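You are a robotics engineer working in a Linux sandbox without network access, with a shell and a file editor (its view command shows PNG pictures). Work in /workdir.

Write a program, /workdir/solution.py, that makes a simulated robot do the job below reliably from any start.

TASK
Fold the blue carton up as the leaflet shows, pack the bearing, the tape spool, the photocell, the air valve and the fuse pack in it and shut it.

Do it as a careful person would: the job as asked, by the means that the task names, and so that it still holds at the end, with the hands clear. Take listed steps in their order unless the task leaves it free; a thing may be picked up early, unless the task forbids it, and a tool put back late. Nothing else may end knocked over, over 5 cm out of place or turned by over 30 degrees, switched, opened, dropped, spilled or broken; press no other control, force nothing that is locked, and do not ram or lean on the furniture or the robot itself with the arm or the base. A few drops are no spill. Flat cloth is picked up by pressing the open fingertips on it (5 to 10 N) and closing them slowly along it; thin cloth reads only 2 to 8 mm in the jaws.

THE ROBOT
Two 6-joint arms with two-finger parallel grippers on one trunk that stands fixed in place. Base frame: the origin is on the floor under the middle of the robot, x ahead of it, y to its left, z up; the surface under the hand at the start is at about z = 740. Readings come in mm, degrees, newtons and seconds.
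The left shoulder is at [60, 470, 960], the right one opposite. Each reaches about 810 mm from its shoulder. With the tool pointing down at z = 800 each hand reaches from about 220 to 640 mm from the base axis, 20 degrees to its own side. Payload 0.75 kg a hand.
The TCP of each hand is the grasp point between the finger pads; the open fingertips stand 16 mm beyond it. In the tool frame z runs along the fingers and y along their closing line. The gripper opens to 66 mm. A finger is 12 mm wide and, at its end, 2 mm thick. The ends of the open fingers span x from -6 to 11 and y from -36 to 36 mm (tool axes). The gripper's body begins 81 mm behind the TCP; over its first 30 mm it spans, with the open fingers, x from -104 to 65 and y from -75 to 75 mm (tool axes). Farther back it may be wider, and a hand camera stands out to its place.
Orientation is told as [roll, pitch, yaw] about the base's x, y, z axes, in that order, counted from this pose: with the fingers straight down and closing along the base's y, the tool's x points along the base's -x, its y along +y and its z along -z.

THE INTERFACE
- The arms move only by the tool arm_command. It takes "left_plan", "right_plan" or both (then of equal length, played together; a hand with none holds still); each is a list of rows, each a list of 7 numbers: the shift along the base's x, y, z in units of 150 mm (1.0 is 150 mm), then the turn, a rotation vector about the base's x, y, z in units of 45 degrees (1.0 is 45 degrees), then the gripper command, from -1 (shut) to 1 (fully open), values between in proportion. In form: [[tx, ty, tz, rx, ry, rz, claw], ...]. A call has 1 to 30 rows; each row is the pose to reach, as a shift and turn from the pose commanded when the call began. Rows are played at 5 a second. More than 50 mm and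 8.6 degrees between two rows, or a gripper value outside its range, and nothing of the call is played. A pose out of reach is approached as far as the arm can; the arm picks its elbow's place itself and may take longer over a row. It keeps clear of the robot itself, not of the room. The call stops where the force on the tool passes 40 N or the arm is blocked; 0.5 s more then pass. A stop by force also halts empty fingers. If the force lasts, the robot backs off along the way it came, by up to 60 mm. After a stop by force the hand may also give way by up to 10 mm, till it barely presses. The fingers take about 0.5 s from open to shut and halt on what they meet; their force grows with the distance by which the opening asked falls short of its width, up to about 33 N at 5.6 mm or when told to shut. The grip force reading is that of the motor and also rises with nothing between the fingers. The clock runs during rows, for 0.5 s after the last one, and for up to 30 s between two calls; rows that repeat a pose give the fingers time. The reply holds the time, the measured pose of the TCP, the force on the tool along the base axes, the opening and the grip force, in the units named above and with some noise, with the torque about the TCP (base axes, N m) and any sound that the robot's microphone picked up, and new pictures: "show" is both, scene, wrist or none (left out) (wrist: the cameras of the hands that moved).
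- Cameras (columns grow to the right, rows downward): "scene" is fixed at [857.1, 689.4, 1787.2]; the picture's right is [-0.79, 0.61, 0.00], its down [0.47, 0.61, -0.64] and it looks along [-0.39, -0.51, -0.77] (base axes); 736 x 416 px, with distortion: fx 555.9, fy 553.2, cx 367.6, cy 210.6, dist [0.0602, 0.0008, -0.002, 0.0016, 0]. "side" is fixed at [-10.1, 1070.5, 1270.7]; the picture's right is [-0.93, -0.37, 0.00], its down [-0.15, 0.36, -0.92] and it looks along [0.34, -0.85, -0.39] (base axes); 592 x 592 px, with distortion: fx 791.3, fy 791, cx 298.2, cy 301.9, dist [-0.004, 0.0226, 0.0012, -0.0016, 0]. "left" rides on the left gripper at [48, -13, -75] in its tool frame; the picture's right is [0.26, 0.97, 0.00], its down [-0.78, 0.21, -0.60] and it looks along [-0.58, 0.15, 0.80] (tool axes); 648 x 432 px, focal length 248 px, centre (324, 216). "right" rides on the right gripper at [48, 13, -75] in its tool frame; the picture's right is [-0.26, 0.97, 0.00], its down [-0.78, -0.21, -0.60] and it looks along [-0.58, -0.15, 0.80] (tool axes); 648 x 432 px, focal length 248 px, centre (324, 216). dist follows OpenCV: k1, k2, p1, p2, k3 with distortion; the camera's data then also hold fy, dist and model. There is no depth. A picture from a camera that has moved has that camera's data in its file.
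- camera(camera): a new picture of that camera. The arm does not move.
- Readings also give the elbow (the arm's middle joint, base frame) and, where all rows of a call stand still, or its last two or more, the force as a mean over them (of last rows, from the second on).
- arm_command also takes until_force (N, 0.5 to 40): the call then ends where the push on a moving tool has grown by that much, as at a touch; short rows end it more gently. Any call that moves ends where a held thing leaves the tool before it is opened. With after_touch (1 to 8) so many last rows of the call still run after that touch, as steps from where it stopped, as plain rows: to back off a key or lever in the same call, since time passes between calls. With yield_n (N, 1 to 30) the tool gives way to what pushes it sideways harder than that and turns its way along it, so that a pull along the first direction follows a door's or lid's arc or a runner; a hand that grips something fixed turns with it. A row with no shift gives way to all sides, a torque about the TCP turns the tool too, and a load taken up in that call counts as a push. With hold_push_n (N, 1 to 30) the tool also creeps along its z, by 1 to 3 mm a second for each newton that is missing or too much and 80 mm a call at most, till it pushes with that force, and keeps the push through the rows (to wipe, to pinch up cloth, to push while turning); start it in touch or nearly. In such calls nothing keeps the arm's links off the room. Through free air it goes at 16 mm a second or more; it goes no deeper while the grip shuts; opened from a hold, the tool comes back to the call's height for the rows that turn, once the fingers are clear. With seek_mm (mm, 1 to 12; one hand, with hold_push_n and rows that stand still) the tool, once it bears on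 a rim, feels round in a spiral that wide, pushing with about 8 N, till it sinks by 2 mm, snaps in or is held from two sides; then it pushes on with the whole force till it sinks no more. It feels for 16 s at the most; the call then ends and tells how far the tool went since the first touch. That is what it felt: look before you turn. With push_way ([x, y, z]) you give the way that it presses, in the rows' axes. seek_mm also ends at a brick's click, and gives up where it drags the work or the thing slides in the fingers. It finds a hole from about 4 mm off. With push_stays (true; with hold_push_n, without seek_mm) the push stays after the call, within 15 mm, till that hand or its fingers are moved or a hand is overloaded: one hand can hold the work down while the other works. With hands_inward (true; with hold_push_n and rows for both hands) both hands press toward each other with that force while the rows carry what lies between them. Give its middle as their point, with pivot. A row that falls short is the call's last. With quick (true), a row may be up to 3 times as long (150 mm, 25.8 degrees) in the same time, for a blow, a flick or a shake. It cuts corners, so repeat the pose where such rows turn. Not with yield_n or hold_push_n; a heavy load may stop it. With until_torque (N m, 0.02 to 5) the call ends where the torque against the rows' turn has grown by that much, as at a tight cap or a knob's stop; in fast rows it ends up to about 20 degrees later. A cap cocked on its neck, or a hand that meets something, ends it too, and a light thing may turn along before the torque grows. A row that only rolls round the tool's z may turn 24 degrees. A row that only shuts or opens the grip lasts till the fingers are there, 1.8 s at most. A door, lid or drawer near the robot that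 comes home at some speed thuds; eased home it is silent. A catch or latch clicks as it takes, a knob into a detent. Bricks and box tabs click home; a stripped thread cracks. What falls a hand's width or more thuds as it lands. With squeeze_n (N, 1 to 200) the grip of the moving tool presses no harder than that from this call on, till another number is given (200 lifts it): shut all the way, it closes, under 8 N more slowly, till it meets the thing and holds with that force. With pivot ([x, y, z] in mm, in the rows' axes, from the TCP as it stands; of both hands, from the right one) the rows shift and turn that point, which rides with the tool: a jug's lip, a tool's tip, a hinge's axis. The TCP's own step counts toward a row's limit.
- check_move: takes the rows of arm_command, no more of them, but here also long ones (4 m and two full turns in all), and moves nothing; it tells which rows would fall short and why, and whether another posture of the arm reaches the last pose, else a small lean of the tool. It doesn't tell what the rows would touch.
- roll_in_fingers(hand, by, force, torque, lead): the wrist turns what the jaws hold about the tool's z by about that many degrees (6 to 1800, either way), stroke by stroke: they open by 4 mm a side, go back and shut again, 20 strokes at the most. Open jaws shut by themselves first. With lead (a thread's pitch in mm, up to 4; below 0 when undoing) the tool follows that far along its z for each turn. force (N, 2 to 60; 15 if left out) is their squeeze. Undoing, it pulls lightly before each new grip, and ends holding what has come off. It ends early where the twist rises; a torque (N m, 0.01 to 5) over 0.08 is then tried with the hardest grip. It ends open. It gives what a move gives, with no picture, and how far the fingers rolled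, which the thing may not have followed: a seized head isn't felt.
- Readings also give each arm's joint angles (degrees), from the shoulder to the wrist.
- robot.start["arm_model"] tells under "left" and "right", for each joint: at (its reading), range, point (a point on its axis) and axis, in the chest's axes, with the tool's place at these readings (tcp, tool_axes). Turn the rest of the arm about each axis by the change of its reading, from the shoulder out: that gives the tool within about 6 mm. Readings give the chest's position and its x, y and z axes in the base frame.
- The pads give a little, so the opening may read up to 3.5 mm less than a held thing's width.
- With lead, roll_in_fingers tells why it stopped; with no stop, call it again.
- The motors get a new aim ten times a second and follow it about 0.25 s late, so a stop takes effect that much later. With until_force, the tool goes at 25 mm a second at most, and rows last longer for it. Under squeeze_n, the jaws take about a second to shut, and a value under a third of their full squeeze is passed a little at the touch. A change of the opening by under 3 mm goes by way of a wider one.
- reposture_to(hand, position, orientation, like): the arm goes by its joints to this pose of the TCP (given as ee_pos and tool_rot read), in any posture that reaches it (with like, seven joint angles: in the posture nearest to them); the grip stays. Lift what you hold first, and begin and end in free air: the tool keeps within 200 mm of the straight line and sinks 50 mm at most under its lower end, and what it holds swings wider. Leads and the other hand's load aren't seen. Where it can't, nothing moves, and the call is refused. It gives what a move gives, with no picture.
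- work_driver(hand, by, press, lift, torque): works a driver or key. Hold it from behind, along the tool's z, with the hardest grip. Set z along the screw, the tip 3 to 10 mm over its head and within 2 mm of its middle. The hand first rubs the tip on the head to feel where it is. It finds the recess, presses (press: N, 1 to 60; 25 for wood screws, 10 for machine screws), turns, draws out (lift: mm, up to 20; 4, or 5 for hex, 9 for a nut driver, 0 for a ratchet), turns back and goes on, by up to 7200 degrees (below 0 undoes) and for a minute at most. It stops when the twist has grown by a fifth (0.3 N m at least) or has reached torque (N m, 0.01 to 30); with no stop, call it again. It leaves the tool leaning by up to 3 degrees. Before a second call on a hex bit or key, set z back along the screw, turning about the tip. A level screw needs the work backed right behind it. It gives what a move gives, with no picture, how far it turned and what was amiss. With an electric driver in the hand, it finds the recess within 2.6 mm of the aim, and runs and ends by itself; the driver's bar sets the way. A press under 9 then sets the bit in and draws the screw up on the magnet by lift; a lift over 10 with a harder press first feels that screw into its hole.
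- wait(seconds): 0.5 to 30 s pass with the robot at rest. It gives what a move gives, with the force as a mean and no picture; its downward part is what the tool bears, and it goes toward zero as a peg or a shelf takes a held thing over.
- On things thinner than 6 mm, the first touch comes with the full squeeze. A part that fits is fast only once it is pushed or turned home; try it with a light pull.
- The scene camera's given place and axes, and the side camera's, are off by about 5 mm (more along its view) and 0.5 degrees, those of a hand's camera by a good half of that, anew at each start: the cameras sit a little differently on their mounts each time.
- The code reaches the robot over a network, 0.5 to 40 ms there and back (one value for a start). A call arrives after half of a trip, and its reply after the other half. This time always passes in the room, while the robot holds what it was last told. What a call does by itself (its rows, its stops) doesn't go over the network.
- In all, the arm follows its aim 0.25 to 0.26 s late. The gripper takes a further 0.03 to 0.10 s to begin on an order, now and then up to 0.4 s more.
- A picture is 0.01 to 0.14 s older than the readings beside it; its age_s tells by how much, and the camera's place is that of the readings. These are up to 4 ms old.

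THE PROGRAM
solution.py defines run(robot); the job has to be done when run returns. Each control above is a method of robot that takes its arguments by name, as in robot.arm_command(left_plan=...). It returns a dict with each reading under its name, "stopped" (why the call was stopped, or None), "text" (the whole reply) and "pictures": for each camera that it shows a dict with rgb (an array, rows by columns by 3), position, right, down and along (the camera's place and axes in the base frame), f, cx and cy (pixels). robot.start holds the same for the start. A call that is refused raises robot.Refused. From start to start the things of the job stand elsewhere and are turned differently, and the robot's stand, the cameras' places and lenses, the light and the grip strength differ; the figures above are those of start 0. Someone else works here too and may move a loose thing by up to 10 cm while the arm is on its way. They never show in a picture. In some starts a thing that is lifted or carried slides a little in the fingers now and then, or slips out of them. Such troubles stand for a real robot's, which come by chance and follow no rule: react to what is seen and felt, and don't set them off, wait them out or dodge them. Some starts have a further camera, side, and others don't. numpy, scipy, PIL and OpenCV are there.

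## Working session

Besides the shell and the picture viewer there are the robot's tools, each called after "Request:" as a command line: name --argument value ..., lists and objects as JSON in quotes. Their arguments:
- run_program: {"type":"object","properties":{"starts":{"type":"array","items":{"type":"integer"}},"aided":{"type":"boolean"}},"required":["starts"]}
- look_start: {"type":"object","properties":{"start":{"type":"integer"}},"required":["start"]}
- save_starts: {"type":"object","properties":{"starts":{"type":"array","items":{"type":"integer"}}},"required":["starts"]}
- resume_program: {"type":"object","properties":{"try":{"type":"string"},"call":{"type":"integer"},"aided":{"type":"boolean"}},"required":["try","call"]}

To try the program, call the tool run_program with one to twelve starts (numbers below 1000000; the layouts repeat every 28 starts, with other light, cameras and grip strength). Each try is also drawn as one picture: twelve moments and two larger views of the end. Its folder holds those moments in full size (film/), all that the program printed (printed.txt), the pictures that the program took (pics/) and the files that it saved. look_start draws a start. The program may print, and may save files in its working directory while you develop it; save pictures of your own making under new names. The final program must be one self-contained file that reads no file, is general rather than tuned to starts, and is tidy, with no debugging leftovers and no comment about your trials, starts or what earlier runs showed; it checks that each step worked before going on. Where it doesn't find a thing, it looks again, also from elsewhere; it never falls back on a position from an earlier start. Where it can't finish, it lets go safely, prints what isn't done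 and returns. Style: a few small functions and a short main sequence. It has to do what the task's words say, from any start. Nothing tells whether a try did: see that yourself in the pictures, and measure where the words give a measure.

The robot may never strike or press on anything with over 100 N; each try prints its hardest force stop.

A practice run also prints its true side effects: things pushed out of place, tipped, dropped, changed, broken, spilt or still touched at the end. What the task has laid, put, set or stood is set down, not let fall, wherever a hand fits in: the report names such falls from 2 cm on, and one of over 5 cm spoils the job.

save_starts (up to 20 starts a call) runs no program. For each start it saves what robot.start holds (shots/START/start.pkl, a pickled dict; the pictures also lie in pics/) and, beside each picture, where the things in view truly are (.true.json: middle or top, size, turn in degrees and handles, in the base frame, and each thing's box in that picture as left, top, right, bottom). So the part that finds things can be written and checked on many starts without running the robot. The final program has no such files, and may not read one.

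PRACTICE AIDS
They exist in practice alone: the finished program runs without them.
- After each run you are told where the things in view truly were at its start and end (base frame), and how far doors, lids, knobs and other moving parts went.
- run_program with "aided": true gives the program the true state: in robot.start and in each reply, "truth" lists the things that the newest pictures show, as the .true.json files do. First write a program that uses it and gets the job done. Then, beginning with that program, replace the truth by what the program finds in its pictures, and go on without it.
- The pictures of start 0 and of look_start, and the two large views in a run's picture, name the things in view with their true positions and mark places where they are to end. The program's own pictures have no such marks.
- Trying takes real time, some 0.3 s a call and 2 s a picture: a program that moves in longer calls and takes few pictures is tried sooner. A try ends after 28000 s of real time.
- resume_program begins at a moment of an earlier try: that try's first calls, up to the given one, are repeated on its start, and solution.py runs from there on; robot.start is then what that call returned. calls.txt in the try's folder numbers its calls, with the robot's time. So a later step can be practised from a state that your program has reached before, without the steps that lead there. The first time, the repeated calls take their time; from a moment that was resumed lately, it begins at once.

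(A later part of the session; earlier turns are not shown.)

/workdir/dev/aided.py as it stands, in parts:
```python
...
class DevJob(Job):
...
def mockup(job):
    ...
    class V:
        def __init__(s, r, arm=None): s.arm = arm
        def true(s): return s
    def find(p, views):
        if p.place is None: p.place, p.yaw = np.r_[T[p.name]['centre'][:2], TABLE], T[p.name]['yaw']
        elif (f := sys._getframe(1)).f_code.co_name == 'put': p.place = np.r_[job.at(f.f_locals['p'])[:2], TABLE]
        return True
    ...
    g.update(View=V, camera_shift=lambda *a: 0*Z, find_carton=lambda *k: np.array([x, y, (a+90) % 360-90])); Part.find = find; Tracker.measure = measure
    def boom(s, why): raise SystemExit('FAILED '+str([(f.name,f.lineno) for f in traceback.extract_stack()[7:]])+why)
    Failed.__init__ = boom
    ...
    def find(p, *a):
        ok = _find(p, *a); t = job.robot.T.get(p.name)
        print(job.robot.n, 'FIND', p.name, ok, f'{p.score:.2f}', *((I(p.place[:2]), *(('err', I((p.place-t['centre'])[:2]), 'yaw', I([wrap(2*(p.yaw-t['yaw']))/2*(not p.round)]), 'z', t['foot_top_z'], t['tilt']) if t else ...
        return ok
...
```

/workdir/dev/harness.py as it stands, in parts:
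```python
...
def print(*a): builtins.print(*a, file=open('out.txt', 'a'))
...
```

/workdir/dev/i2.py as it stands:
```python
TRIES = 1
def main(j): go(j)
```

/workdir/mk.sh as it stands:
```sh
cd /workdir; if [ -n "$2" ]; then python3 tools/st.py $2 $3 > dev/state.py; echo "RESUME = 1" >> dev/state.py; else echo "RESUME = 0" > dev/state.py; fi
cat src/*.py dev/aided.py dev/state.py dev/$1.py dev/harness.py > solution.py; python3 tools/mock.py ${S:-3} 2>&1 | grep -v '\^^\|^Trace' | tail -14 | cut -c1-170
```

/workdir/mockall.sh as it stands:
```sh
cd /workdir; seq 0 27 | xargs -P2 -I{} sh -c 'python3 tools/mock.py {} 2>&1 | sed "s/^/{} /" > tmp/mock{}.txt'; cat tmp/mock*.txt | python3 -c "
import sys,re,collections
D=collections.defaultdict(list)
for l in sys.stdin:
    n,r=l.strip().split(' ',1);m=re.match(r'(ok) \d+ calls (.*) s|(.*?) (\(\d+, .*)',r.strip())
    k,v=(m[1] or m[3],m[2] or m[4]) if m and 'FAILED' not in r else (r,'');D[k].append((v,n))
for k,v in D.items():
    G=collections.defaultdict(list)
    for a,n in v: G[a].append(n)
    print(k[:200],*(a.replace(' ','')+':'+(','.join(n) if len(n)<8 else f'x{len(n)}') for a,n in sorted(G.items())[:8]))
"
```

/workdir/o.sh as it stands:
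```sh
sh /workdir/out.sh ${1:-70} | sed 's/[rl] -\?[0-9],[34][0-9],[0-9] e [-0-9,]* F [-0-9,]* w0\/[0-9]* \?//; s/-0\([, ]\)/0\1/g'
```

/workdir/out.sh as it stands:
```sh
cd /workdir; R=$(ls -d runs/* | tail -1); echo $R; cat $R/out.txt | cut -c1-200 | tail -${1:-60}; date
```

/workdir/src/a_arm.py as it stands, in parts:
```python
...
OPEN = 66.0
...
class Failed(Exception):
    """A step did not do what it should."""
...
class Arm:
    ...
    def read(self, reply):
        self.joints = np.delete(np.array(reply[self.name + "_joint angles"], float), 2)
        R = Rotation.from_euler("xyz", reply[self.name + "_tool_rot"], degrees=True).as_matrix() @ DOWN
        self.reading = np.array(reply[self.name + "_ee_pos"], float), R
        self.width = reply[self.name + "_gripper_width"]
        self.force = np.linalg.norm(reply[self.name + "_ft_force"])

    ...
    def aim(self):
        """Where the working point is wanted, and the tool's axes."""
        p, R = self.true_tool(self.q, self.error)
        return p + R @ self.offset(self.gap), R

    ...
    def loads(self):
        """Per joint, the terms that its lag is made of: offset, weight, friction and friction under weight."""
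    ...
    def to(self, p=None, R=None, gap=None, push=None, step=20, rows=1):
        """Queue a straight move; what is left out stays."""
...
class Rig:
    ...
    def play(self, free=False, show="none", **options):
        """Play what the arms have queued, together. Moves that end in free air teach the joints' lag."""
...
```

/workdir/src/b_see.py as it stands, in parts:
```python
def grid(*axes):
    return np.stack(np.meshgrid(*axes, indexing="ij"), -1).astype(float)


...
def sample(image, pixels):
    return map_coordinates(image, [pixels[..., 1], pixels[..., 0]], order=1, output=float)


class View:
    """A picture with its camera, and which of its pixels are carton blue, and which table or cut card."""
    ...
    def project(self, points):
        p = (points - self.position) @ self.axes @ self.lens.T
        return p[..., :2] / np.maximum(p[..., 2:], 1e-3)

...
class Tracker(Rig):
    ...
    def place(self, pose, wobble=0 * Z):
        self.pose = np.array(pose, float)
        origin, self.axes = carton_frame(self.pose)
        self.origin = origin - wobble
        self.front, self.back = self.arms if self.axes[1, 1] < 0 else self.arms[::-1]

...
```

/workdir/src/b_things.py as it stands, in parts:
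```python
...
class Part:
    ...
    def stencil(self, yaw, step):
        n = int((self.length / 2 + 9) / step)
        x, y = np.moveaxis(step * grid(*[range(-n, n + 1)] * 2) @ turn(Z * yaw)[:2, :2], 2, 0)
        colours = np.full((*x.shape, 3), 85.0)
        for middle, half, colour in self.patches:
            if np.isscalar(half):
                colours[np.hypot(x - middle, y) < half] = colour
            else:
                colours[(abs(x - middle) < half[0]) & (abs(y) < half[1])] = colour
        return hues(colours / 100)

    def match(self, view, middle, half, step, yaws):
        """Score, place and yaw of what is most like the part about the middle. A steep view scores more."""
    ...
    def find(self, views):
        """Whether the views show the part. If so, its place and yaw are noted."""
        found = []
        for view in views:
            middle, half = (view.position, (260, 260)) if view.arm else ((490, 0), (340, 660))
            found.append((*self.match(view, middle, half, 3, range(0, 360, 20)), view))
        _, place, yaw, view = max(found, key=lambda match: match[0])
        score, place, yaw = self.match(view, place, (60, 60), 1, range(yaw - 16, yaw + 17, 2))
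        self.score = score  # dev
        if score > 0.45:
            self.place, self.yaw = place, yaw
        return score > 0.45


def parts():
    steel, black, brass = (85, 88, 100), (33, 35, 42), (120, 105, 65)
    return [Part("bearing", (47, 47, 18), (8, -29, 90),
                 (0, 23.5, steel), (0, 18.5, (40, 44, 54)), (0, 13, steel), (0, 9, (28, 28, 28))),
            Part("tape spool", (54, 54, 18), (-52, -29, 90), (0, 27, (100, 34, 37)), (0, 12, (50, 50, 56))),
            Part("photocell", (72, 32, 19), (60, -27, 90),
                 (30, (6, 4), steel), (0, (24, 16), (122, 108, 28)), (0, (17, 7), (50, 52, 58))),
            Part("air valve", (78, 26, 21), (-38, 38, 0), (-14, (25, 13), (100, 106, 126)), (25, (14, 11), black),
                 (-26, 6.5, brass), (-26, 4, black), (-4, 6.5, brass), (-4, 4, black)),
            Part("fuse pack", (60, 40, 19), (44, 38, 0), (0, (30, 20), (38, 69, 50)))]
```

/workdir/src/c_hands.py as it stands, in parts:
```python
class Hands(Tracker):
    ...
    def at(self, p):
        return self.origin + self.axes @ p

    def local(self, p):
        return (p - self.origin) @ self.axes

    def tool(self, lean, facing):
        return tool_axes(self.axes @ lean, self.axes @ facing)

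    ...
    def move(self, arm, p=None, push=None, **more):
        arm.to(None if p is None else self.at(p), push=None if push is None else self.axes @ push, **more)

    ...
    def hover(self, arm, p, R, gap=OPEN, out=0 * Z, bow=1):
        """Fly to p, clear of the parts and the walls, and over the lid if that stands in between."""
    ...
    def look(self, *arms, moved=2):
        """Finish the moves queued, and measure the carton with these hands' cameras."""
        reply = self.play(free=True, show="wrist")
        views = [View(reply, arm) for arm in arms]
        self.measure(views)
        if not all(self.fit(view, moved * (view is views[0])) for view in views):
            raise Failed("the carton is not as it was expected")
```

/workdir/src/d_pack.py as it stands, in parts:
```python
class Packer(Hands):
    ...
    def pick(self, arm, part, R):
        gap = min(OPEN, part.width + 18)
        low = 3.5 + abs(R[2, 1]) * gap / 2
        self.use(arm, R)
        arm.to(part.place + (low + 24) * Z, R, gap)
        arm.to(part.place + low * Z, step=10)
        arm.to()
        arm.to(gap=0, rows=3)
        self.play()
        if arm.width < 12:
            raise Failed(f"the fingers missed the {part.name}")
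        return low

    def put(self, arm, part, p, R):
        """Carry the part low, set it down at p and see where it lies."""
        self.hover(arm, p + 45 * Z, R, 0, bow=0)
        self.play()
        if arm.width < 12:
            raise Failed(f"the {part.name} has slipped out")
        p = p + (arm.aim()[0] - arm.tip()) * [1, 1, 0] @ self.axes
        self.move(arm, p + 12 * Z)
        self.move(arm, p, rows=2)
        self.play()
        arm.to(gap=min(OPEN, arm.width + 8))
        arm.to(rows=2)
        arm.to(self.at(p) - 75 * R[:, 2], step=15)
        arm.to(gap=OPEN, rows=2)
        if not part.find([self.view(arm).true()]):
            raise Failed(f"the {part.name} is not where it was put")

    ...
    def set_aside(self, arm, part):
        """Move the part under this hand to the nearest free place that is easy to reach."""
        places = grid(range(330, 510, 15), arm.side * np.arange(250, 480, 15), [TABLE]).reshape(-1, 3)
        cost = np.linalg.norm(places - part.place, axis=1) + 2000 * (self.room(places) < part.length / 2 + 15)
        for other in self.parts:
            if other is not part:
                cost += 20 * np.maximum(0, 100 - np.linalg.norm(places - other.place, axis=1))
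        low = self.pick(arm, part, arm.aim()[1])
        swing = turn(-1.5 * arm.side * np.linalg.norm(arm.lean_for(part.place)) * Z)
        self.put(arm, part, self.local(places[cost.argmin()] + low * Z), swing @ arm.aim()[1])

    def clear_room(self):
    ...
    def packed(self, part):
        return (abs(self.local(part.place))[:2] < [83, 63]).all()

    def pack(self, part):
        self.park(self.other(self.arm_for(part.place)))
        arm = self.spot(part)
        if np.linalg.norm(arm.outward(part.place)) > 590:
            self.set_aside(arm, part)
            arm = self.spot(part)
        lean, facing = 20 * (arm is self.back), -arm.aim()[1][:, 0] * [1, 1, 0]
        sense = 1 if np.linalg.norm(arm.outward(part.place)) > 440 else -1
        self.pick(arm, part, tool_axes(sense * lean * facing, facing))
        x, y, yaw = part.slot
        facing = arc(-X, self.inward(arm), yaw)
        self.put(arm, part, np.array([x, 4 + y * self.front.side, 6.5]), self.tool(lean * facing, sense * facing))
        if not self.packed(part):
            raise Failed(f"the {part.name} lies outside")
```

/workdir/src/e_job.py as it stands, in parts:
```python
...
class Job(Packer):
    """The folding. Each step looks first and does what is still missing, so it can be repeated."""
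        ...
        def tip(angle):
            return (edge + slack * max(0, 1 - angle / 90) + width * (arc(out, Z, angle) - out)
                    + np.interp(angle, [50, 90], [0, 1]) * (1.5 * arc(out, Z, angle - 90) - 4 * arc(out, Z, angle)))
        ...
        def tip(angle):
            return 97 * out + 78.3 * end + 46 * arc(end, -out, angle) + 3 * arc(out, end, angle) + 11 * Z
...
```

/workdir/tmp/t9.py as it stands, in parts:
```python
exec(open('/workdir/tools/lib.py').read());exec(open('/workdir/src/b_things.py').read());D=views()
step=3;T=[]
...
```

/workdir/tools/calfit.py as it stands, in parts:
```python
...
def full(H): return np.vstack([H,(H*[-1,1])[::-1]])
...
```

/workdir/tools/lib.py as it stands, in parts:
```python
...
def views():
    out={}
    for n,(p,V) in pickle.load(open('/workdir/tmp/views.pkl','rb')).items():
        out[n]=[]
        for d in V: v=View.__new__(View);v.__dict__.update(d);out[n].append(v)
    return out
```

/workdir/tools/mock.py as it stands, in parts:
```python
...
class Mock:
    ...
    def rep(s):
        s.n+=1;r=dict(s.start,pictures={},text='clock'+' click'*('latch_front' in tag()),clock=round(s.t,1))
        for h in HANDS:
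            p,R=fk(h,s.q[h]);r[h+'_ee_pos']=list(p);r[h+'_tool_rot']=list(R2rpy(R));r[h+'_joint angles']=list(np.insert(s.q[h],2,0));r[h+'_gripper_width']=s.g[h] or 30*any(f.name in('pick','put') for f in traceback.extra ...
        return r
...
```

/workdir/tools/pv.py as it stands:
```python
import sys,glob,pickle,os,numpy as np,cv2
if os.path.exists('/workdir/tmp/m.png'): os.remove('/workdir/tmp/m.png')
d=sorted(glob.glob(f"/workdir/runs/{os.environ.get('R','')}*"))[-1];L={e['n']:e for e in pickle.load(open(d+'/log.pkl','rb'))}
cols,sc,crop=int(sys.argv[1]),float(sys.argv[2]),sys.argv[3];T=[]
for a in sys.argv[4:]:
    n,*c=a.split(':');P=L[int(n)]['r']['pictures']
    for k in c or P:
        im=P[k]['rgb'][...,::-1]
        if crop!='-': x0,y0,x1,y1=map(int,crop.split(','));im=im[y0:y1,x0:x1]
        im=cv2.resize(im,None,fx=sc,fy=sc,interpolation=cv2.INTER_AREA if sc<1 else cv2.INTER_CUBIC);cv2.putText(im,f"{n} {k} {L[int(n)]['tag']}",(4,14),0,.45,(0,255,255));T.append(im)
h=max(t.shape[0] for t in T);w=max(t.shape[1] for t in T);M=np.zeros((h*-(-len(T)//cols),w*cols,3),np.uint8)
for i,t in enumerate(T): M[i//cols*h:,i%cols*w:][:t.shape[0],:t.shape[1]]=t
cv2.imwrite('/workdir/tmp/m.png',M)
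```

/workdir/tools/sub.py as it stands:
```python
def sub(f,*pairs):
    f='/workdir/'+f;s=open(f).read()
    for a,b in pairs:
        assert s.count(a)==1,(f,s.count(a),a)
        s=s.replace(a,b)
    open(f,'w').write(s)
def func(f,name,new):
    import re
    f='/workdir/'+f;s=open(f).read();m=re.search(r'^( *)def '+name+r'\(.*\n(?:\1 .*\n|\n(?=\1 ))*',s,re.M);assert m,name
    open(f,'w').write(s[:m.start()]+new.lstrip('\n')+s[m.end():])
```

Request:
resume_program --try "066_start3" --call 123 --aided true

```text
start 3: the program ran to its end; ended at 488 s after 33 calls; force stops 0; side effects: none; picture: runs/067_start3/film.png
truly, at the start (base frame, mm): blue carton middle [396.0, 20.0, 741.0], turned 173.0 degrees; bearing middle [374.0, 360.0, 749.0], turned -137.0 degrees; blue carton inside top [396.0, 19.0, 743.0], turned 173.0 degrees; tape spool middle [529.0, 282.0, 749.0], turned 66.0 degrees; photocell middle [266.0, 235.0, 749.0], turned -103.0 degrees; air valve middle [468.0, -368.0, 750.0], turned -5.0 degrees; fuse pack middle [299.0, -407.0, 749.0], turned -82.0 degrees; blue carton right front ear middle [291.0, 142.0, 741.0], turned to -0.0 degrees (shut 90.0, open 0.0); blue carton front wall middle [410.0, 125.0, 741.0], turned to -0.0 degrees (shut 90.0, open 0.0); blue carton wall top middle [414.0, 152.0, 741.0], turned to -0.0 degrees (shut 90.0, open 0.0); blue carton inner wall middle [417.0, 179.0, 741.0], turned to 0.0 degrees (shut 90.0, open 0.0); blue carton right side middle [277.0, 36.0, 741.0], turned to 0.0 degrees (shut 90.0, open 0.0); blue carton right lid wing middle [260.0, -173.0, 741.0], turned to 0.0 degrees (shut 90.0, open 0.0); blue carton lid middle [370.0, -184.0, 741.0], turned to 0.0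 degrees (shut 90.0, open 0.0); blue carton back wall middle [383.0, -85.0, 741.0], turned to -0.0 degrees (shut 90.0, open 0.0); blue carton right back ear middle [263.0, -68.0, 741.0], turned to 0.0 degrees (shut 90.0, open 0.0)
truly, at the end (base frame, mm): blue carton middle [393.0, 75.0, 741.0], turned -180.0 degrees; bearing middle [391.0, 95.0, 752.0], turned -24.0 degrees; blue carton inside top [393.0, 73.0, 743.0], turned -180.0 degrees; tape spool middle [442.0, 96.0, 752.0], turned -1.0 degrees; photocell middle [336.0, 96.0, 752.0], turned 91.0 degrees; air valve middle [434.0, 31.0, 753.0], turned -180.0 degrees; fuse pack middle [299.0, -407.0, 749.0], turned -82.0 degrees; blue carton left back ear middle [463.0, -5.0, 766.0], turned to 87.4 degrees (shut 90.0, open 0.0); blue carton back wall middle [394.0, -28.0, 753.0], turned to 29.5 degrees (shut 90.0, open 0.0); blue carton right back ear middle [324.0, -4.0, 766.0], turned to 89.7 degrees (shut 90.0, open 0.0); blue carton lid middle [394.0, -102.0, 820.0], turned to 16.4 degrees (shut 90.0, open 0.0); blue carton left side middle [490.0, 75.0, 766.0], turned to 89.1 degrees (shut 90.0, open 0.0); blue carton wall top middle [393.0, 153.0, 790.0], turned to 89.2 degrees (shut 90.0, open 0.0); blue carton left lid wing middle [486.0, -91.0, 835.0], turned to 89.7 degrees (shut 90.0, open 0.0); blue carton right side middle [296.0, 74.0, 766.0], turned to 89.1 degrees (shut 90.0, open 0.0); blue carton inner wall middle [393.0, 149.0, 766.0], turned to 90.0 degrees (shut 90.0, open 0.0)
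truly, parts that move: blue carton right front ear turns from 90 (shut) to 0 (open) degrees: -0 at the start, -0 to 90.2 on the way, 89.6 at the end; blue carton front wall turns from 90 (shut) to 0 (open) degrees: -0 at the start, -0 to 90.5 on the way, 89.4 at the end; blue carton wall top turns from 90 (shut) to 0 (open) degrees: -0 at the start, -0 to 98.2 on the way, 89.2 at the end; blue carton inner wall turns from 90 (shut) to 0 (open) degrees: 0 at the start, 0 to 104.5 on the way, 90 at the end; blue carton right side turns from 90 (shut) to 0 (open) degrees: 0 at the start, 0 to 91.9 on the way, 89.1 at the end; blue carton right lid wing turns from 90 (shut) to 0 (open) degrees: 0 at the start, 0 to 172 on the way, 89.7 at the end; blue carton lid turns from 90 (shut) to 0 (open) degrees: 0 at the start, -0.1 to 40.4 on the way, 16.4 at the end; blue carton back wall turns from 90 (shut) to 0 (open) degrees: -0 at the start, -0.1 to 31.5 on the way, 29.5 at the end
```

```bash
cd /workdir && sh o.sh 300 | cut -c1-150 | grep -v " fit \|look_round" | head -120
```

```text
runs/067_start3
123 STEP 9 fold the back wall up 369.8
124 hold l -1,-10,47 e -1,0,2 F -1,1,3 w0/26
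125 hold l -1,-11,4 e -1,-1,0 F 6,-5,22 w0/26
126 raise_back r 0,329,130 e 0,-1,0 F 1,0,2 w66/0 [394, 72, 741, 180, 0]
126 FIT r ok (366, 359) pose 399,73,180 err 5,1,0 wob 0,0,0 bw -4/0 l 9/0
127 raise_back r 7,256,77 e  F 3,12,-3 w66/0 l -2,-9,5 e  F 4,-9,20 w0/26
128 raise_back r 0,329,131 e 0,-1,1 F 7,4,0 w66/0 l -2,-9,5 e -1,0,0 F 4,-4,20 w0/26 [395, 71, 741, 180, 0]
128 FIT r ok (426, 413) pose 399,72,180 err 4,1,0 wob 0,0,0 bw 1/0 l 13/13
129 raise_back r 3,195,138 e  F 0,-1,-6 w0/26 l -3,-11,4 e  F 1,-6,20 w0/26
130 raise_back r 0,14,170 e 0,-1,1 F 7,9,0 w0/26 l -3,-11,4 e -3,-1,0 F 0,-1,19 w0/26
131 raise_back r 19,326,103 e  F 1,0,-5 w66/0 l -3,-11,4 e -3,-1,0 F 0,-1,20 w0/26
132 raise_back r 1,330,129 e 1,0,-1 F 0,0,-4 w66/0 [397, 72, 741, -179, 0]
132 FIT r ok (83, 80) pose 401,71,180 err 4,-1,-1 wob 0,0,0 bw 38/0 l 10/40
132 STEP 10 pack the bearing 408.8
133 spot r -1,329,131 e -1,-1,1 F 6,4,0 w66/0 l 23,-293,70 e 0,0,0 F -2,0,2 w66/0 [396, 72, 741, -179, 0] l=18
133 FIND bearing True 0.78 377,363 err 3,3 yaw 0 z [740.0, 758.0] 0
134 pick l 21,-294,4 e -2,-1,1 F -3,1,6 w46/33
135 put l 8,-26,51 e 0,-1,0 F 0,0,1 w46/33
136 put l 8,-25,8 e 0,-1,1 F -1,0,4 w46/33
137 put l 9,-25,81 e 1,0,-1 F -1,0,-5 w66/0
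137 FIND bearing True 0.56 391,95 err 3,1 yaw 0 z [743.0, 761.0] 0
137 STEP 11 pack the tape spool 425.0
138 spot r -3,329,131 e -3,-1,1 F 1,-1,0 w66/0 l -134,-215,71 e -1,0,1 F 0,1,3 w66/0
138 FIND tape spool True 0.95 534,286 err 5,4 yaw 0 z [740.0, 758.0] 0
139 pick l -135,-215,4 e -1,0,0 F 0,-1,5 w53/33
140 put l -53,-25,52 e -1,0,1 F -1,1,2 w53/32
141 put l -51,-23,9 e 1,2,2 F 0,0,6 w53/32
142 put l -50,-24,82 e 2,2,1 F -4,4,-4 w64/0 [404, 73, 741, 180, 0] ls=89 bw=31
142 FIND tape spool True 0.92 453,94 err 6,1 yaw 0 z [743.0, 761.0] 0
142 STEP 12 pack the photocell 440.4
143 spot r -2,330,131 e -2,0,1 F -1,-1,1 w66/0 l 128,-173,71 e 0,1,1 F -1,1,3 w64/0
143 FIND photocell True 0.92 272,242 err 6,7 yaw 1 z [740.0, 759.0] 0
144 pick l 128,-171,3 e 0,1,0 F 1,-1,4 w31/32
145 put l 60,-25,75 e  F 4,-6,1 w31/33
146 put l 59,-23,52 e -1,0,0 F -2,1,2 w31/33
147 put l 58,-21,11 e -2,2,4 F -2,1,11 w31/33
148 put l 61,-24,80 e 0,-1,-1 F -1,1,-4 w66/0 [393, 75, 741, -180, 0] rs=89
148 FIND photocell True 0.85 340,90 err 4,-6 yaw 1 z [743.0, 762.0] 0
148 STEP 13 pack the air valve 459.8
149 spot r -73,473,70 e 1,1,0 F -1,0,3 w66/0 l -1,-229,131 e -1,1,1 F -6,2,-2 w66/0
149 FIND air valve True 0.70 479,-403 err 8,0 yaw 0 z [740.0, 761.0] 0
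150 pick r -74,475,4 e 0,1,1 F 9,1,2 w25/34
151 put r -4,228,204 e  F 5,5,-3 w25/33
152 put r -36,45,45 e 2,3,-6 F 7,13,1 w25/33
153 put r -40,38,8 e 0,-1,2 F 8,14,5 w25/33
154 put r -13,41,74 e 2,2,-3 F -3,-6,-4 w66/0
154 FIND air valve False 0.19
Could not pack the air valve: the air valve is not where it was put
155 let_go l 0,-230,145 e 0,0,-1 F -1,0,-4 w66/0
156 let_go r -12,40,116 e 0,-1,-4 F 0,-1,-4 w66/0
GAVE UP
clock 487.7
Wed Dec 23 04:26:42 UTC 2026
```

```bash
cd /workdir && R=067_start3 python3 tools/pv.py 3 0.65 - 132:right 137 142 148 154 143:left
```

```text
(no output)
```

View /workdir/tmp/m.png

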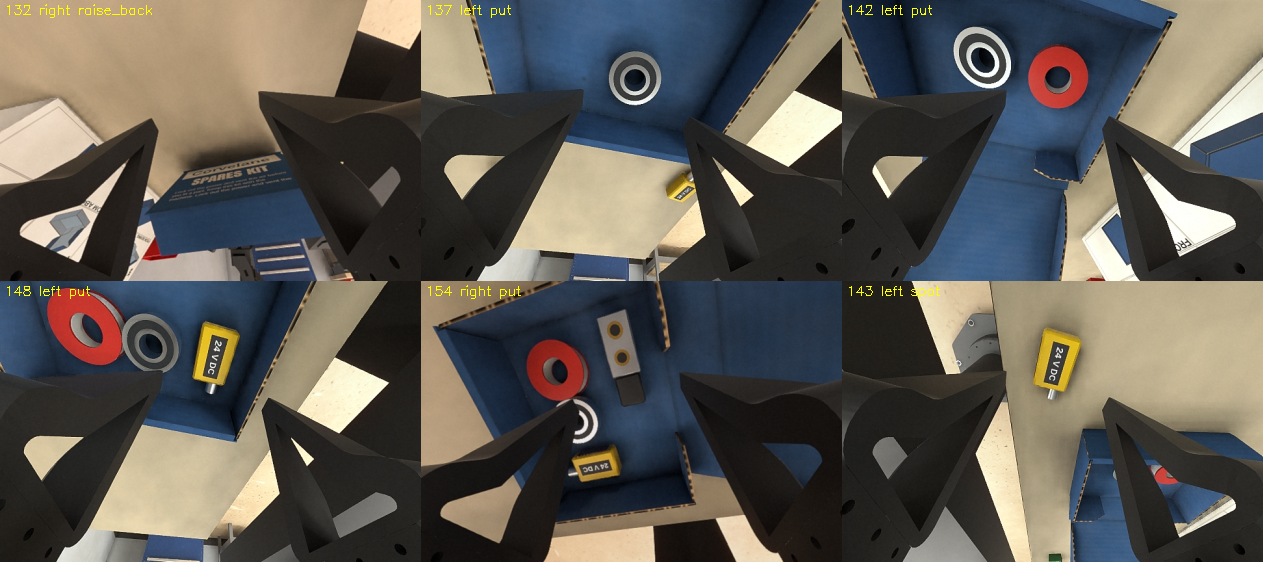

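```bash
cd /workdir && cat > tools/ld.py <<'E'
import pickle,glob,sys,numpy as np
exec(''.join(open(f).read() for f in sorted(glob.glob('/workdir/src/*.py'))))
np.set_printoptions(precision=2,suppress=True,linewidth=200)
_L={}
def load(run,n):
    if run not in _L: _L[run]={e['n']:e for e in pickle.load(open(f'/workdir/runs/{run}/log.pkl','rb'))}
    e=_L[run][n]
    class R: start=e['last']
    j=Job(R);d=pickle.loads(e['state']);j.__dict__.update(d['job']);j.carton.angles=d['angles'];j.place(j.pose);j.T=d['T']
    for p,v in zip(j.parts,d['parts']): p.place,p.yaw=v
    for a,v in zip(j.arms,d['arms']): a.__dict__.update(v);a.read(e['last'])
    return j,[View(e['r'],a) for a in j.arms if a.name in e['r']['pictures']]+([View(e['r'])] if 'scene' in e['r']['pictures'] else [])
E
cat > tmp/t3.py <<'E'
exec(open('/workdir/tools/ld.py').read())
for n,k in ((137,0),(142,0),(148,0),(154,3),(149,3),(154,1),(154,2)):
    j,(v,*o)=load('067_start3',n);v=(o[0] if n==149 else v).true();p=j.parts[k];table=np.median(v.rgb[v.warm],0)
    out=[]
    for g in ([1,1,1],[1.5,1.5,1.5],[1.7,1.55,1.35],[2.2,1.9,1.6]):
        v.shades=np.where(v.blue[...,None],.85,v.rgb/table*g).astype(np.float32);p.find([v]);out.append(f'{p.score:.2f} {p.place[:2].round()}')
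    print(n,p.name,table,*out)
j,(v,)=load('067_start3',154);print(v.rgb[100,310],v.rgb[60,290],v.rgb[170,320],v.rgb[130,260])
E
python3 tmp/t3.py
```

```text
137 bearing [212.73 197.47 163.79] 0.56 [391.  95.] 0.52 [391.  95.] 0.34 [391.  95.] 0.22 [391.  95.]
142 bearing [192.52 175.99 143.69] 0.37 [391.  95.] 0.20 [391.  95.] 0.21 [391.  95.] 0.21 [391.  95.]
148 bearing [208.94 191.9  158.99] 0.28 [391.  95.] 0.10 [391.  95.] 0.10 [391.  95.] 0.13 [391.  95.]
154 air valve [173.17 149.24 121.1 ] 0.19 [ 479. -403.] 0.25 [ 479. -403.] 0.25 [ 479. -403.] 0.25 [ 479. -403.]
149 air valve [206.03 178.17 143.57] 0.70 [ 479. -403.] 0.09 [ 479. -403.] 0.09 [ 479. -403.] 0.09 [ 479. -403.]
154 tape spool [173.17 149.24 121.1 ] 0.86 [448.  98.] 0.87 [448.  98.] 0.84 [448.  98.] 0.80 [448.  98.]
154 photocell [173.17 149.24 121.1 ] 0.44 [340.  90.] 0.50 [341.  89.] 0.59 [341.  89.] 0.60 [341.  89.]
[139.05 131.77 125.12] [132.18 124.51 118.42] [54.74 50.74 47.7 ] [42.84 51.62 66.22]
```

```bash
cd /workdir && cat > tmp/t3.py <<'E'
exec(open('/workdir/tools/ld.py').read())
import inspect
src=open('/workdir/src/b_things.py').read().replace('np.full((*x.shape, 3), 85.0)','np.full((*x.shape, 3), G)').replace('score > 0.45','score > -9');exec(src)
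for G in ([85.,85,85],[45.,45,45],[35.,42,55],[50.,58,72]):
  print(G)
  for n in (137,142,148,154):
    j,(v,*o)=load('067_start3',n);v=v.true();table=np.median(v.rgb[v.warm],0)
    out=[];blue=v.rgb[...,2]/table[2]>1.6*v.rgb[...,0]/table[0]
    v.shades=np.where(blue[...,None],np.array(G)/100,v.rgb/table*1.1).astype(np.float32)
    for p in j.parts:
        p.find([v]);e=np.linalg.norm((p.place-j.T[p.name]['centre'])[:2]);out.append(f'{p.name[:5]} {p.score:.2f}{"*" if e<14 else " "}')
    print(' ',n,*out)
E
python3 tmp/t3.py
```

```text
[85.0, 85, 85]
  137 beari 0.60* tape  0.08  photo 0.19* air v 0.26  fuse  0.19 
  142 beari 0.38* tape  0.93* photo 0.06  air v 0.26  fuse  0.10 
  148 beari 0.25  tape  0.87* photo 0.87* air v 0.27  fuse  0.11 
  154 beari 0.43  tape  0.88* photo 0.54* air v 0.22  fuse  0.17 
[45.0, 45, 45]
  137 beari 0.83* tape  0.17  photo 0.30* air v 0.51  fuse  0.30 
  142 beari 0.76* tape  0.94* photo 0.19  air v 0.47  fuse  0.26 
  148 beari 0.39* tape  0.88* photo 0.89* air v 0.33  fuse  0.17 
  154 beari 0.44  tape  0.90* photo 0.67* air v 0.57* fuse  0.28 
[35.0, 42, 55]
  137 beari 0.78* tape  0.21  photo 0.33  air v 0.65  fuse  0.39 
  142 beari 0.74* tape  0.93* photo 0.31  air v 0.55  fuse  0.32 
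  148 beari 0.40* tape  0.86* photo 0.92* air v 0.42  fuse  0.31 
  154 beari 0.55  tape  0.89* photo 0.73* air v 0.66* fuse  0.39 
[50.0, 58, 72]
  137 beari 0.67* tape  0.09  photo 0.22* air v 0.56  fuse  0.29 
  142 beari 0.62* tape  0.93* photo 0.20  air v 0.52  fuse  0.29 
  148 beari 0.36* tape  0.87* photo 0.91* air v 0.31  fuse  0.23 
  154 beari 0.53  tape  0.89* photo 0.69* air v 0.59* fuse  0.30 
```

```bash
cd /workdir && python3 - <<'E'
exec(open('tools/sub.py').read())
sub('src/b_things.py',('(8, -29, 90)','(-2, -27, 0)'),('(-52, -29, 90)','(-60, -23, 0)'),('(60, -27, 90)','(54, -27, 90)'))
func('src/d_pack.py','put','''
    def put(self, arm, part, p, R):
        """Set the part down at p, and draw the open hand back."""
        self.move(arm, p + 45 * Z)
        self.play()
        p = p + (arm.aim()[0] - arm.tip()) * [1, 1, 0] @ self.axes
        self.move(arm, p + 12 * Z)
        self.move(arm, p, rows=2)
        self.play()
        self.check_grip(arm, part)
        arm.to(gap=min(OPEN, arm.width + 8))
        arm.to(rows=2)
        arm.to(self.at(p) - 75 * R[:, 2], step=15)
        arm.to(gap=OPEN, rows=2)
        return self.view(arm).true()
''')
sub('src/d_pack.py',('''        if arm.width < 12:
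            raise Failed(f"the fingers missed the {part.name}")
        return low
''','''        self.check_grip(arm, part)
        return low

    def check_grip(self, arm, part):
        if arm.width < 12:
            raise Failed(f"the {part.name} is not in the fingers")
'''),('''        self.put(arm, part, self.local(places[cost.argmin()] + low * Z), swing @ arm.aim()[1])
''','''        p, R = self.local(places[cost.argmin()] + low * Z), swing @ arm.aim()[1]
        self.hover(arm, p + 45 * Z, R, 0, bow=0)
        if not part.find([self.put(arm, part, p, R)]):
            raise Failed(f"the {part.name} is not where it was put")
'''),('''        self.put(arm, part, np.array([x, 4 + y * self.front.side, 6.5]), self.tool(lean * facing, sense * facing))
        if not self.packed(part):
            raise Failed(f"the {part.name} lies outside")
''','''        p, R = np.array([x, 4 + y * self.front.side, 6.5]), self.tool(lean * facing, sense * facing)
        self.hover(arm, p + 68 * Z, R, 0, bow=0)
        self.look(arm, moved=6)
        self.check_grip(arm, part)
        view = self.put(arm, part, p, R)
        if sample(view.blue, view.project(self.at(p) + grid(range(-12, 13, 3), range(-12, 13, 3), [15]))).mean() > 0.8:
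            raise Failed(f"the {part.name} is not in the carton")
'''))
func('src/d_pack.py','packed','')
s=open('src/d_pack.py').read(); open('src/d_pack.py','w').write(s.replace('\n\n\n    def','\n\n    def'))
E
sh mk.sh all; nproc; time sh mockall.sh | grep -v "limit (1[2-9]" | cut -c1-260
```

```text
FAILED [('boom', 1234)]the bearing is not in the fingers
2
FAILED [('boom', 1234)]the bearing is not in the fingers :x27
FAILED [('to', 213), ('solve', 164), ('inverse', 104), ('boom', 1234)]out of reach :4
real	2m20.229s
user	4m34.086s
sys	0m2.436s
```

```bash
cd /workdir && sed -i "s/in('pick','put')/in('pack','set_aside')/" tools/mock.py && python3 - <<'E'
exec(open('tools/sub.py').read())
sub('dev/aided.py',("traceback.extract_stack()[7:]])","traceback.extract_stack() if 'solution' in f.filename][4:-1])"),("        def true(s): return s\n","        def true(s): return s\n        blue = np.zeros((9, 9))\n        def project(s, p): return p[..., :2]\n"),("co_name == 'put'","co_name == 'set_aside'"))
E
S=4 sh mk.sh all; tail -5 tmp/mock4/out.txt;  S=3 sh mk.sh all
```

```text
ok 180 calls 506 s
  fold_sides.fold.sweep.touch right limit (17, [32, 64, 49, 45, 57, -76])
  fold_sides.fold.sweep right limit (18, [32, 64, 49, 45, 57, -76])
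  fold_lid_edges.fold.sweep.touch right limit (16, [41, 23, 136, 111, 21, -159])
  fold_lid_edges.fold.sweep right limit (16, [40, 23, 136, 110, 21, -158])
  pack.set_aside.pick left limit (14, [16, 65, 42, 0, 43, 0])
  pack.put right limit (13, [58, 65, 39, -18, 65, -114])
178 shut_lid l 1,-55,50 e 1,0,0 F -0,0,0 w0/0
179 shut_lid r 20,26,120 e -0,-0,0 F 0,-1,0 w66/0
180 shut_lid r -0,330,130 e -0,-0,-0 F 0,-1,0 w66/0 l -0,-230,130 e -0,0,0 F -0,0,0 w66/0
DONE
clock 506.1
ok 169 calls 476 s
  fold_sides.fold.sweep.touch right limit (17, [32, 64, 49, 45, 57, -76])
  fold_lid_edges.fold.sweep.touch right limit (16, [41, 23, 136, 111, 21, -159])
  fold_lid_edges.fold.sweep right limit (16, [40, 23, 136, 110, 21, -158])
  pack.put right limit (13, [58, 65, 39, -18, 65, -114])
```

```bash
cd /workdir && sed -i 's/def main(j): go(j)/def main(j): go(j, first=10)/' dev/i2.py && sh mk.sh i2 067_start3 132
```

```text
ok 178 calls 133 s
  pack.put right limit (15, [58, 65, 40, -18, 67, -117])
```

Request:
resume_program --try "067_start3" --call 132 --aided true

```text
start 3: the program ran to its end; ended at 554 s after 46 calls; force stops 0; side effects: none; picture: runs/068_start3/film.png
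truly, at the start (base frame, mm): blue carton middle [396.0, 20.0, 741.0], turned 173.0 degrees; bearing middle [374.0, 360.0, 749.0], turned -137.0 degrees; blue carton inside top [396.0, 19.0, 743.0], turned 173.0 degrees; tape spool middle [529.0, 282.0, 749.0], turned 66.0 degrees; photocell middle [266.0, 235.0, 749.0], turned -103.0 degrees; air valve middle [468.0, -368.0, 750.0], turned -5.0 degrees; fuse pack middle [299.0, -407.0, 749.0], turned -82.0 degrees; blue carton right front ear middle [291.0, 142.0, 741.0], turned to -0.0 degrees (shut 90.0, open 0.0); blue carton front wall middle [410.0, 125.0, 741.0], turned to -0.0 degrees (shut 90.0, open 0.0); blue carton wall top middle [414.0, 152.0, 741.0], turned to -0.0 degrees (shut 90.0, open 0.0); blue carton inner wall middle [417.0, 179.0, 741.0], turned to 0.0 degrees (shut 90.0, open 0.0); blue carton right side middle [277.0, 36.0, 741.0], turned to 0.0 degrees (shut 90.0, open 0.0); blue carton right lid wing middle [260.0, -173.0, 741.0], turned to 0.0 degrees (shut 90.0, open 0.0); blue carton lid middle [370.0, -184.0, 741.0], turned to 0.0 degrees (shut 90.0, open 0.0); blue carton back wall middle [383.0, -85.0, 741.0], turned to -0.0 degrees (shut 90.0, open 0.0); blue carton right back ear middle [263.0, -68.0, 741.0], turned to 0.0 degrees (shut 90.0, open 0.0)
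truly, at the end (base frame, mm): blue carton middle [385.0, 96.0, 741.0], turned -176.0 degrees; bearing middle [389.0, 118.0, 752.0], turned 65.0 degrees; blue carton inside top [385.0, 94.0, 743.0], turned -176.0 degrees; tape spool middle [446.0, 118.0, 752.0], turned 90.0 degrees; photocell middle [331.0, 125.0, 752.0], turned 92.0 degrees; air valve middle [426.0, 57.0, 753.0], turned -176.0 degrees; blue carton wall top middle [380.0, 175.0, 790.0], turned to 89.2 degrees (shut 90.0, open 0.0); blue carton front wall middle [380.0, 178.0, 766.0], turned to 89.4 degrees (shut 90.0, open 0.0); blue carton inner wall middle [381.0, 171.0, 766.0], turned to 89.9 degrees (shut 90.0, open 0.0); blue carton lid flap middle [381.0, 166.0, 763.0], turned to 84.7 degrees (shut 90.0, open 0.0); blue carton lid middle [386.0, 89.0, 786.0], turned to 94.9 degrees (shut 90.0, open 0.0); blue carton right side middle [289.0, 90.0, 766.0], turned to 89.7 degrees (shut 90.0, open 0.0); blue carton right lid wing middle [293.0, 86.0, 768.0], turned to 89.5 degrees (shut 90.0, open 0.0); blue carton left side middle [482.0, 102.0, 766.0], turned to 89.8 degrees (shut 90.0, open 0.0); blue carton left lid wing middle [477.0, 97.0, 768.0], turned to 89.6 degrees (shut 90.0, open 0.0); blue carton back wall middle [390.0, 14.0, 766.0], turned to 87.5 degrees (shut 90.0, open 0.0)
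truly, parts that move: blue carton right front ear turns from 90 (shut) to 0 (open) degrees: -0 at the start, -0 to 89.6 on the way, 89.6 at the end; blue carton front wall turns from 90 (shut) to 0 (open) degrees: -0 at the start, -0 to 89.4 on the way, 89.4 at the end; blue carton wall top turns from 90 (shut) to 0 (open) degrees: -0 at the start, -0 to 89.4 on the way, 89.2 at the end; blue carton inner wall turns from 90 (shut) to 0 (open) degrees: 0 at the start, 0 to 89.9 on the way, 89.9 at the end; blue carton right side turns from 90 (shut) to 0 (open) degrees: 0 at the start, 0 to 91.2 on the way, 89.7 at the end; blue carton right lid wing turns from 90 (shut) to 0 (open) degrees: 0 at the start, 0 to 89.8 on the way, 89.5 at the end; blue carton lid turns from 90 (shut) to 0 (open) degrees: 0 at the start, 0 to 95 on the way, 94.9 at the end; blue carton back wall turns from 90 (shut) to 0 (open) degrees: -0 at the start, -0 to 90.5 on the way, 87.5 at the end
```

```bash
cd /workdir && sh o.sh 300 | cut -c1-150 | grep -v " fit \|look_round\| spot \|FIND" | head -120
```

```text
runs/068_start3
132 STEP 10 pack the bearing 408.8
134 pick l 19,-293,4 e -1,-1,1 F -1,0,7 w46/33
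135 pack l -1,-25,73 e 1,-2,-2 F 4,-5,2 w46/33
135 FIT l ok (65, 69) pose 401,73,181 err 5,1,0 wob 0,0,0 bw 33/32 l 17/18
136 put l -1,-25,50 e 1,-2,-1 F 2,-1,1 w46/33
137 put l -2,-23,8 e 1,-2,1 F 2,-3,6 w46/33
138 put l -3,-23,80 e 0,-2,-1 F 0,0,-4 w66/0
138 STEP 11 pack the tape spool 427.9
140 pick l -137,-212,4 e 0,-2,0 F 4,-2,5 w53/33
141 pack l -60,-19,76 e 0,0,1 F 3,-3,2 w53/34
141 FIT l ok (50, 38) pose 401,74,181 err 5,2,0 wob 0,0,0 bw 34/32 l 19/18
142 put l -60,-19,52 e 0,0,0 F -1,2,2 w53/33
143 put l -60,-19,7 e -1,1,0 F -1,1,4 w53/33
144 put l -60,-19,80 e 0,0,-1 F -1,1,-4 w64/0
144 STEP 12 pack the photocell 445.6
146 pick l 125,-170,4 e 0,1,0 F 1,-2,3 w31/33
147 pack l 55,-23,75 e  F 5,-5,1 w31/33
148 pack l 55,-23,74 e 1,0,0 F 3,-4,1 w31/33
148 FIT l ok (45, 34) pose 400,75,181 err 4,3,0 wob 0,0,0 bw 32/32 l 15/18
149 put l 54,-22,52 e 0,1,0 F -1,2,2 w31/33
150 put l 54,-23,8 e 0,0,1 F -1,1,5 w31/33
151 put l 55,-24,80 e 1,0,-2 F -1,1,-4 w66/0 [392, 72, 741, -179, 0] rs=90
151 STEP 13 pack the air valve 466.8
153 pick r -71,480,5 e 0,0,1 F 9,0,3 w25/33
154 pack r -3,229,201 e  F 5,5,-3 w25/33
155 pack r -38,43,72 e 0,1,-2 F 8,13,0 w25/33
155 FIT r ok (143, 131) pose 398,73,181 err 6,1,0 wob 0,0,0 bw 31/32 l 6/17
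156 put r -38,42,51 e 0,0,0 F -2,-2,1 w25/33
157 put r -38,41,9 e 0,-1,3 F -1,-2,3 w25/33
158 put r -13,42,74 e 0,0,-3 F -9,-15,-3 w66/0
158 STEP 14 pack the fuse pack 491.3
160 pick r 102,478,3 e 0,0,-1 F 4,3,1 w39/32
161 pack r 45,42,75 e 1,0,1 F 2,4,2 w39/32 [387, 96, 741, -178, 0] bw=26 l=16
161 FIT r ok (55, 42) pose 392,95,182 err 5,-1,0 wob 0,0,0 bw 23/26 l 6/16
162 put r 45,42,52 e 1,0,0 F 6,12,1 w39/33
163 put r 43,38,13 e 1,-4,7 F 5,6,8 w39/33
164 put r 69,41,75 e 0,-1,-2 F -6,-13,-3 w66/0 [383, 89, 741, -175, 0] rbe=83
164 STEP 15 shut the lid 513.0
165 look_from_front r 1,331,129 e 1,1,-1 F -2,-1,3 w66/0 l 0,-120,91 e 0,0,1 F 3,-4,1 w66/0 lf=61 l=14
165 FIT l ok (294, 267) pose 389,92,185 err 6,3,0 wob 0,0,0 bw 29/26 l 9/14
166 hold l -61,-79,94 e -1,1,1 F -2,1,3 w0/26
167 hold l -61,-80,52 e -1,0,0 F 4,-1,10 w0/26
168 shut_lid r 20,27,168 e  F 7,8,0 w0/26
169 shut_lid r 23,31,80 e 3,-5,3 F -2,-2,5 w0/26
170 shut_lid r 22,38,72 e 2,1,-2 F 9,10,5 w65/0 [382, 91, 741, -176, 0] bw=90 l=65 rbe=90 lbe=90
171 shut_lid r 20,31,71 e 0,-1,1 F 5,5,4 w66/0 l 0,-100,96 e 0,0,0 F -2,0,1 w0/26 [384, 97, 741, -176, 0] lf=52 l=68
172 shut_lid l 1,-60,84 e 1,2,2 F 5,-9,3 w0/26 lf=133 bw=89 l=69
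173 shut_lid r 19,31,62 e -1,1,2 F 10,13,7 w65/0 l 1,-66,58 e 1,3,2 F 0,-5,2 w0/26 lf=124 bw=87 l=81
174 shut_lid l -2,-94,70 e -2,1,0 F -6,5,-6 w0/26
175 shut_lid r 19,27,50 e -1,1,0 F 6,7,12 w66/1 bw=90 lf=87 l=93
176 shut_lid l 4,-58,46 e 4,-3,-4 F 8,-8,13 w0/26
177 shut_lid r 24,28,119 e 4,1,-1 F -1,0,-5 w66/0
178 shut_lid r -1,330,130 e -1,0,0 F -1,0,4 w66/0 l 0,-229,130 e 0,1,0 F 4,-3,0 w66/0 [385, 96, 741, -176, 0] lf=85 l=95 bw=88
178 FIT l ok (487, 439) pose 390,101,184 err 5,5,0 wob 0,0,0 bw 87/88 l 92/95 f 86/85
DONE
clock 553.8
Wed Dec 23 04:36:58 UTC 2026
```

```bash
cd /workdir && grep -v " fit \|look_round" runs/060_start0/out.txt | cut -c1-130 | head -40
```

```text
0 STEP 0 clear room for the blank 0.0
8 FIND bearing True 0.86 347,330 err 2,-0 yaw 0 z [740.0, 758.0] 0
8 FIND tape spool True 0.93 499,270 err 3,1 yaw 0 z [740.0, 758.0] 0
8 FIND photocell True 0.90 322,235 err -1,-5 yaw 0 z [740.0, 759.0] 0
8 FIND air valve True 0.50 269,-222 err -116,194 yaw 7 z [740.0, 761.0] 0
8 FIND fuse pack True 0.71 590,-230 err 0,-2 yaw 0 z [740.0, 759.0] 0
9 spot l 208,-121,72 e -1,0,2 F -1,1,3 w66/0
9 FIND photocell True 0.91 323,235 err 0,-5 yaw 0 z [740.0, 759.0] 0
10 pick l 209,-121,3 e 1,1,-0 F -2,-0,6 w31/32
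11 put l 156,-300,49 e 1,-1,0 F 6,1,0 w31/32
12 put l 154,-300,5 e 1,-1,2 F -2,-1,3 w31/33
13 put l 155,-298,79 e 2,1,0 F -0,-0,-5 w66/0
13 FIND photocell True 0.92 451,369 err -0,-4 yaw 0 z [740.0, 759.0] 0
14 spot r 54,309,70 e 1,-3,0 F -1,-0,3 w66/0
14 FIND air valve False 0.24
Could not clear room for the blank: the air valve is not to be seen
15 let_go l 156,-298,119 e 2,0,-1 F -0,-0,-5 w66/0
16 let_go r 53,311,117 e -0,1,-3 F -0,-0,-4 w66/0
GAVE UP
clock 44.2
```

```bash
cd /workdir && cat > tmp/t4.py <<'E'
exec(open('/workdir/tools/ld.py').read())
run=sys.argv[1];k=int(sys.argv[2])
j,_=load(run,9);views=[]
for n in range(3,9):
    for v in load(run,n)[1]:
        if v.arm: v.arm=j.arms[v.arm.side<0];v=v.true()
        views.append((n,v))
p=j.parts[k];t=np.array(j.T[p.name]['centre']);T=[]
for n,v in views:
    if v.arm and v.arm.side*t[1]<0: continue
    middle, half = (v.position, (260, 260)) if v.arm else ((490, 0), (340, 660))
    s,pl,yaw=p.match(v,middle,half,3,range(0,360,20));s2,pl2,y2=p.match(v,t,(66,66),3,range(0,360,20))
    print(n,v.arm and v.arm.name,f'{s:.2f}',pl[:2],f'fine {p.match(v,pl,(60,60),1,range(yaw-16,yaw+17,2))[0]:.2f} true {s2:.2f} {p.match(v,pl2,(60,60),1,range(y2-16,y2+17,2))[0]:.2f}')
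    im=np.clip(v.rgb[...,::-1],0,255).astype(np.uint8).copy();cv2.circle(im,tuple(map(int,v.project(pl+20*Z))),22,(0,0,255),2);cv2.circle(im,tuple(map(int,v.project(t))),26,(0,255,0),2);T.append(cv2.resize(im,(420,280)))
cv2.imwrite('/workdir/tmp/m.png',np.vstack([np.hstack(T[:3]),np.hstack(T[3:6])]))
E
python3 tmp/t4.py 060_start0 3
```

```text
3 right 0.57 [ 389.77 -416.  ] fine 0.65 true 0.56 0.65
4 right 0.29 [ 541.45 -124.21] fine 0.22 true 0.12 0.09
5 right 0.58 [ 268.42 -221.33] fine 0.50 true 0.31 0.27
6 right 0.34 [ 496.92 -163.14] fine 0.24 true 0.12 0.09
7 right 0.39 [227.58 -72.47] fine 0.32 true 0.11 0.09
8 None 0.46 [ 387. -438.] fine 0.44 true 0.45 0.44
```

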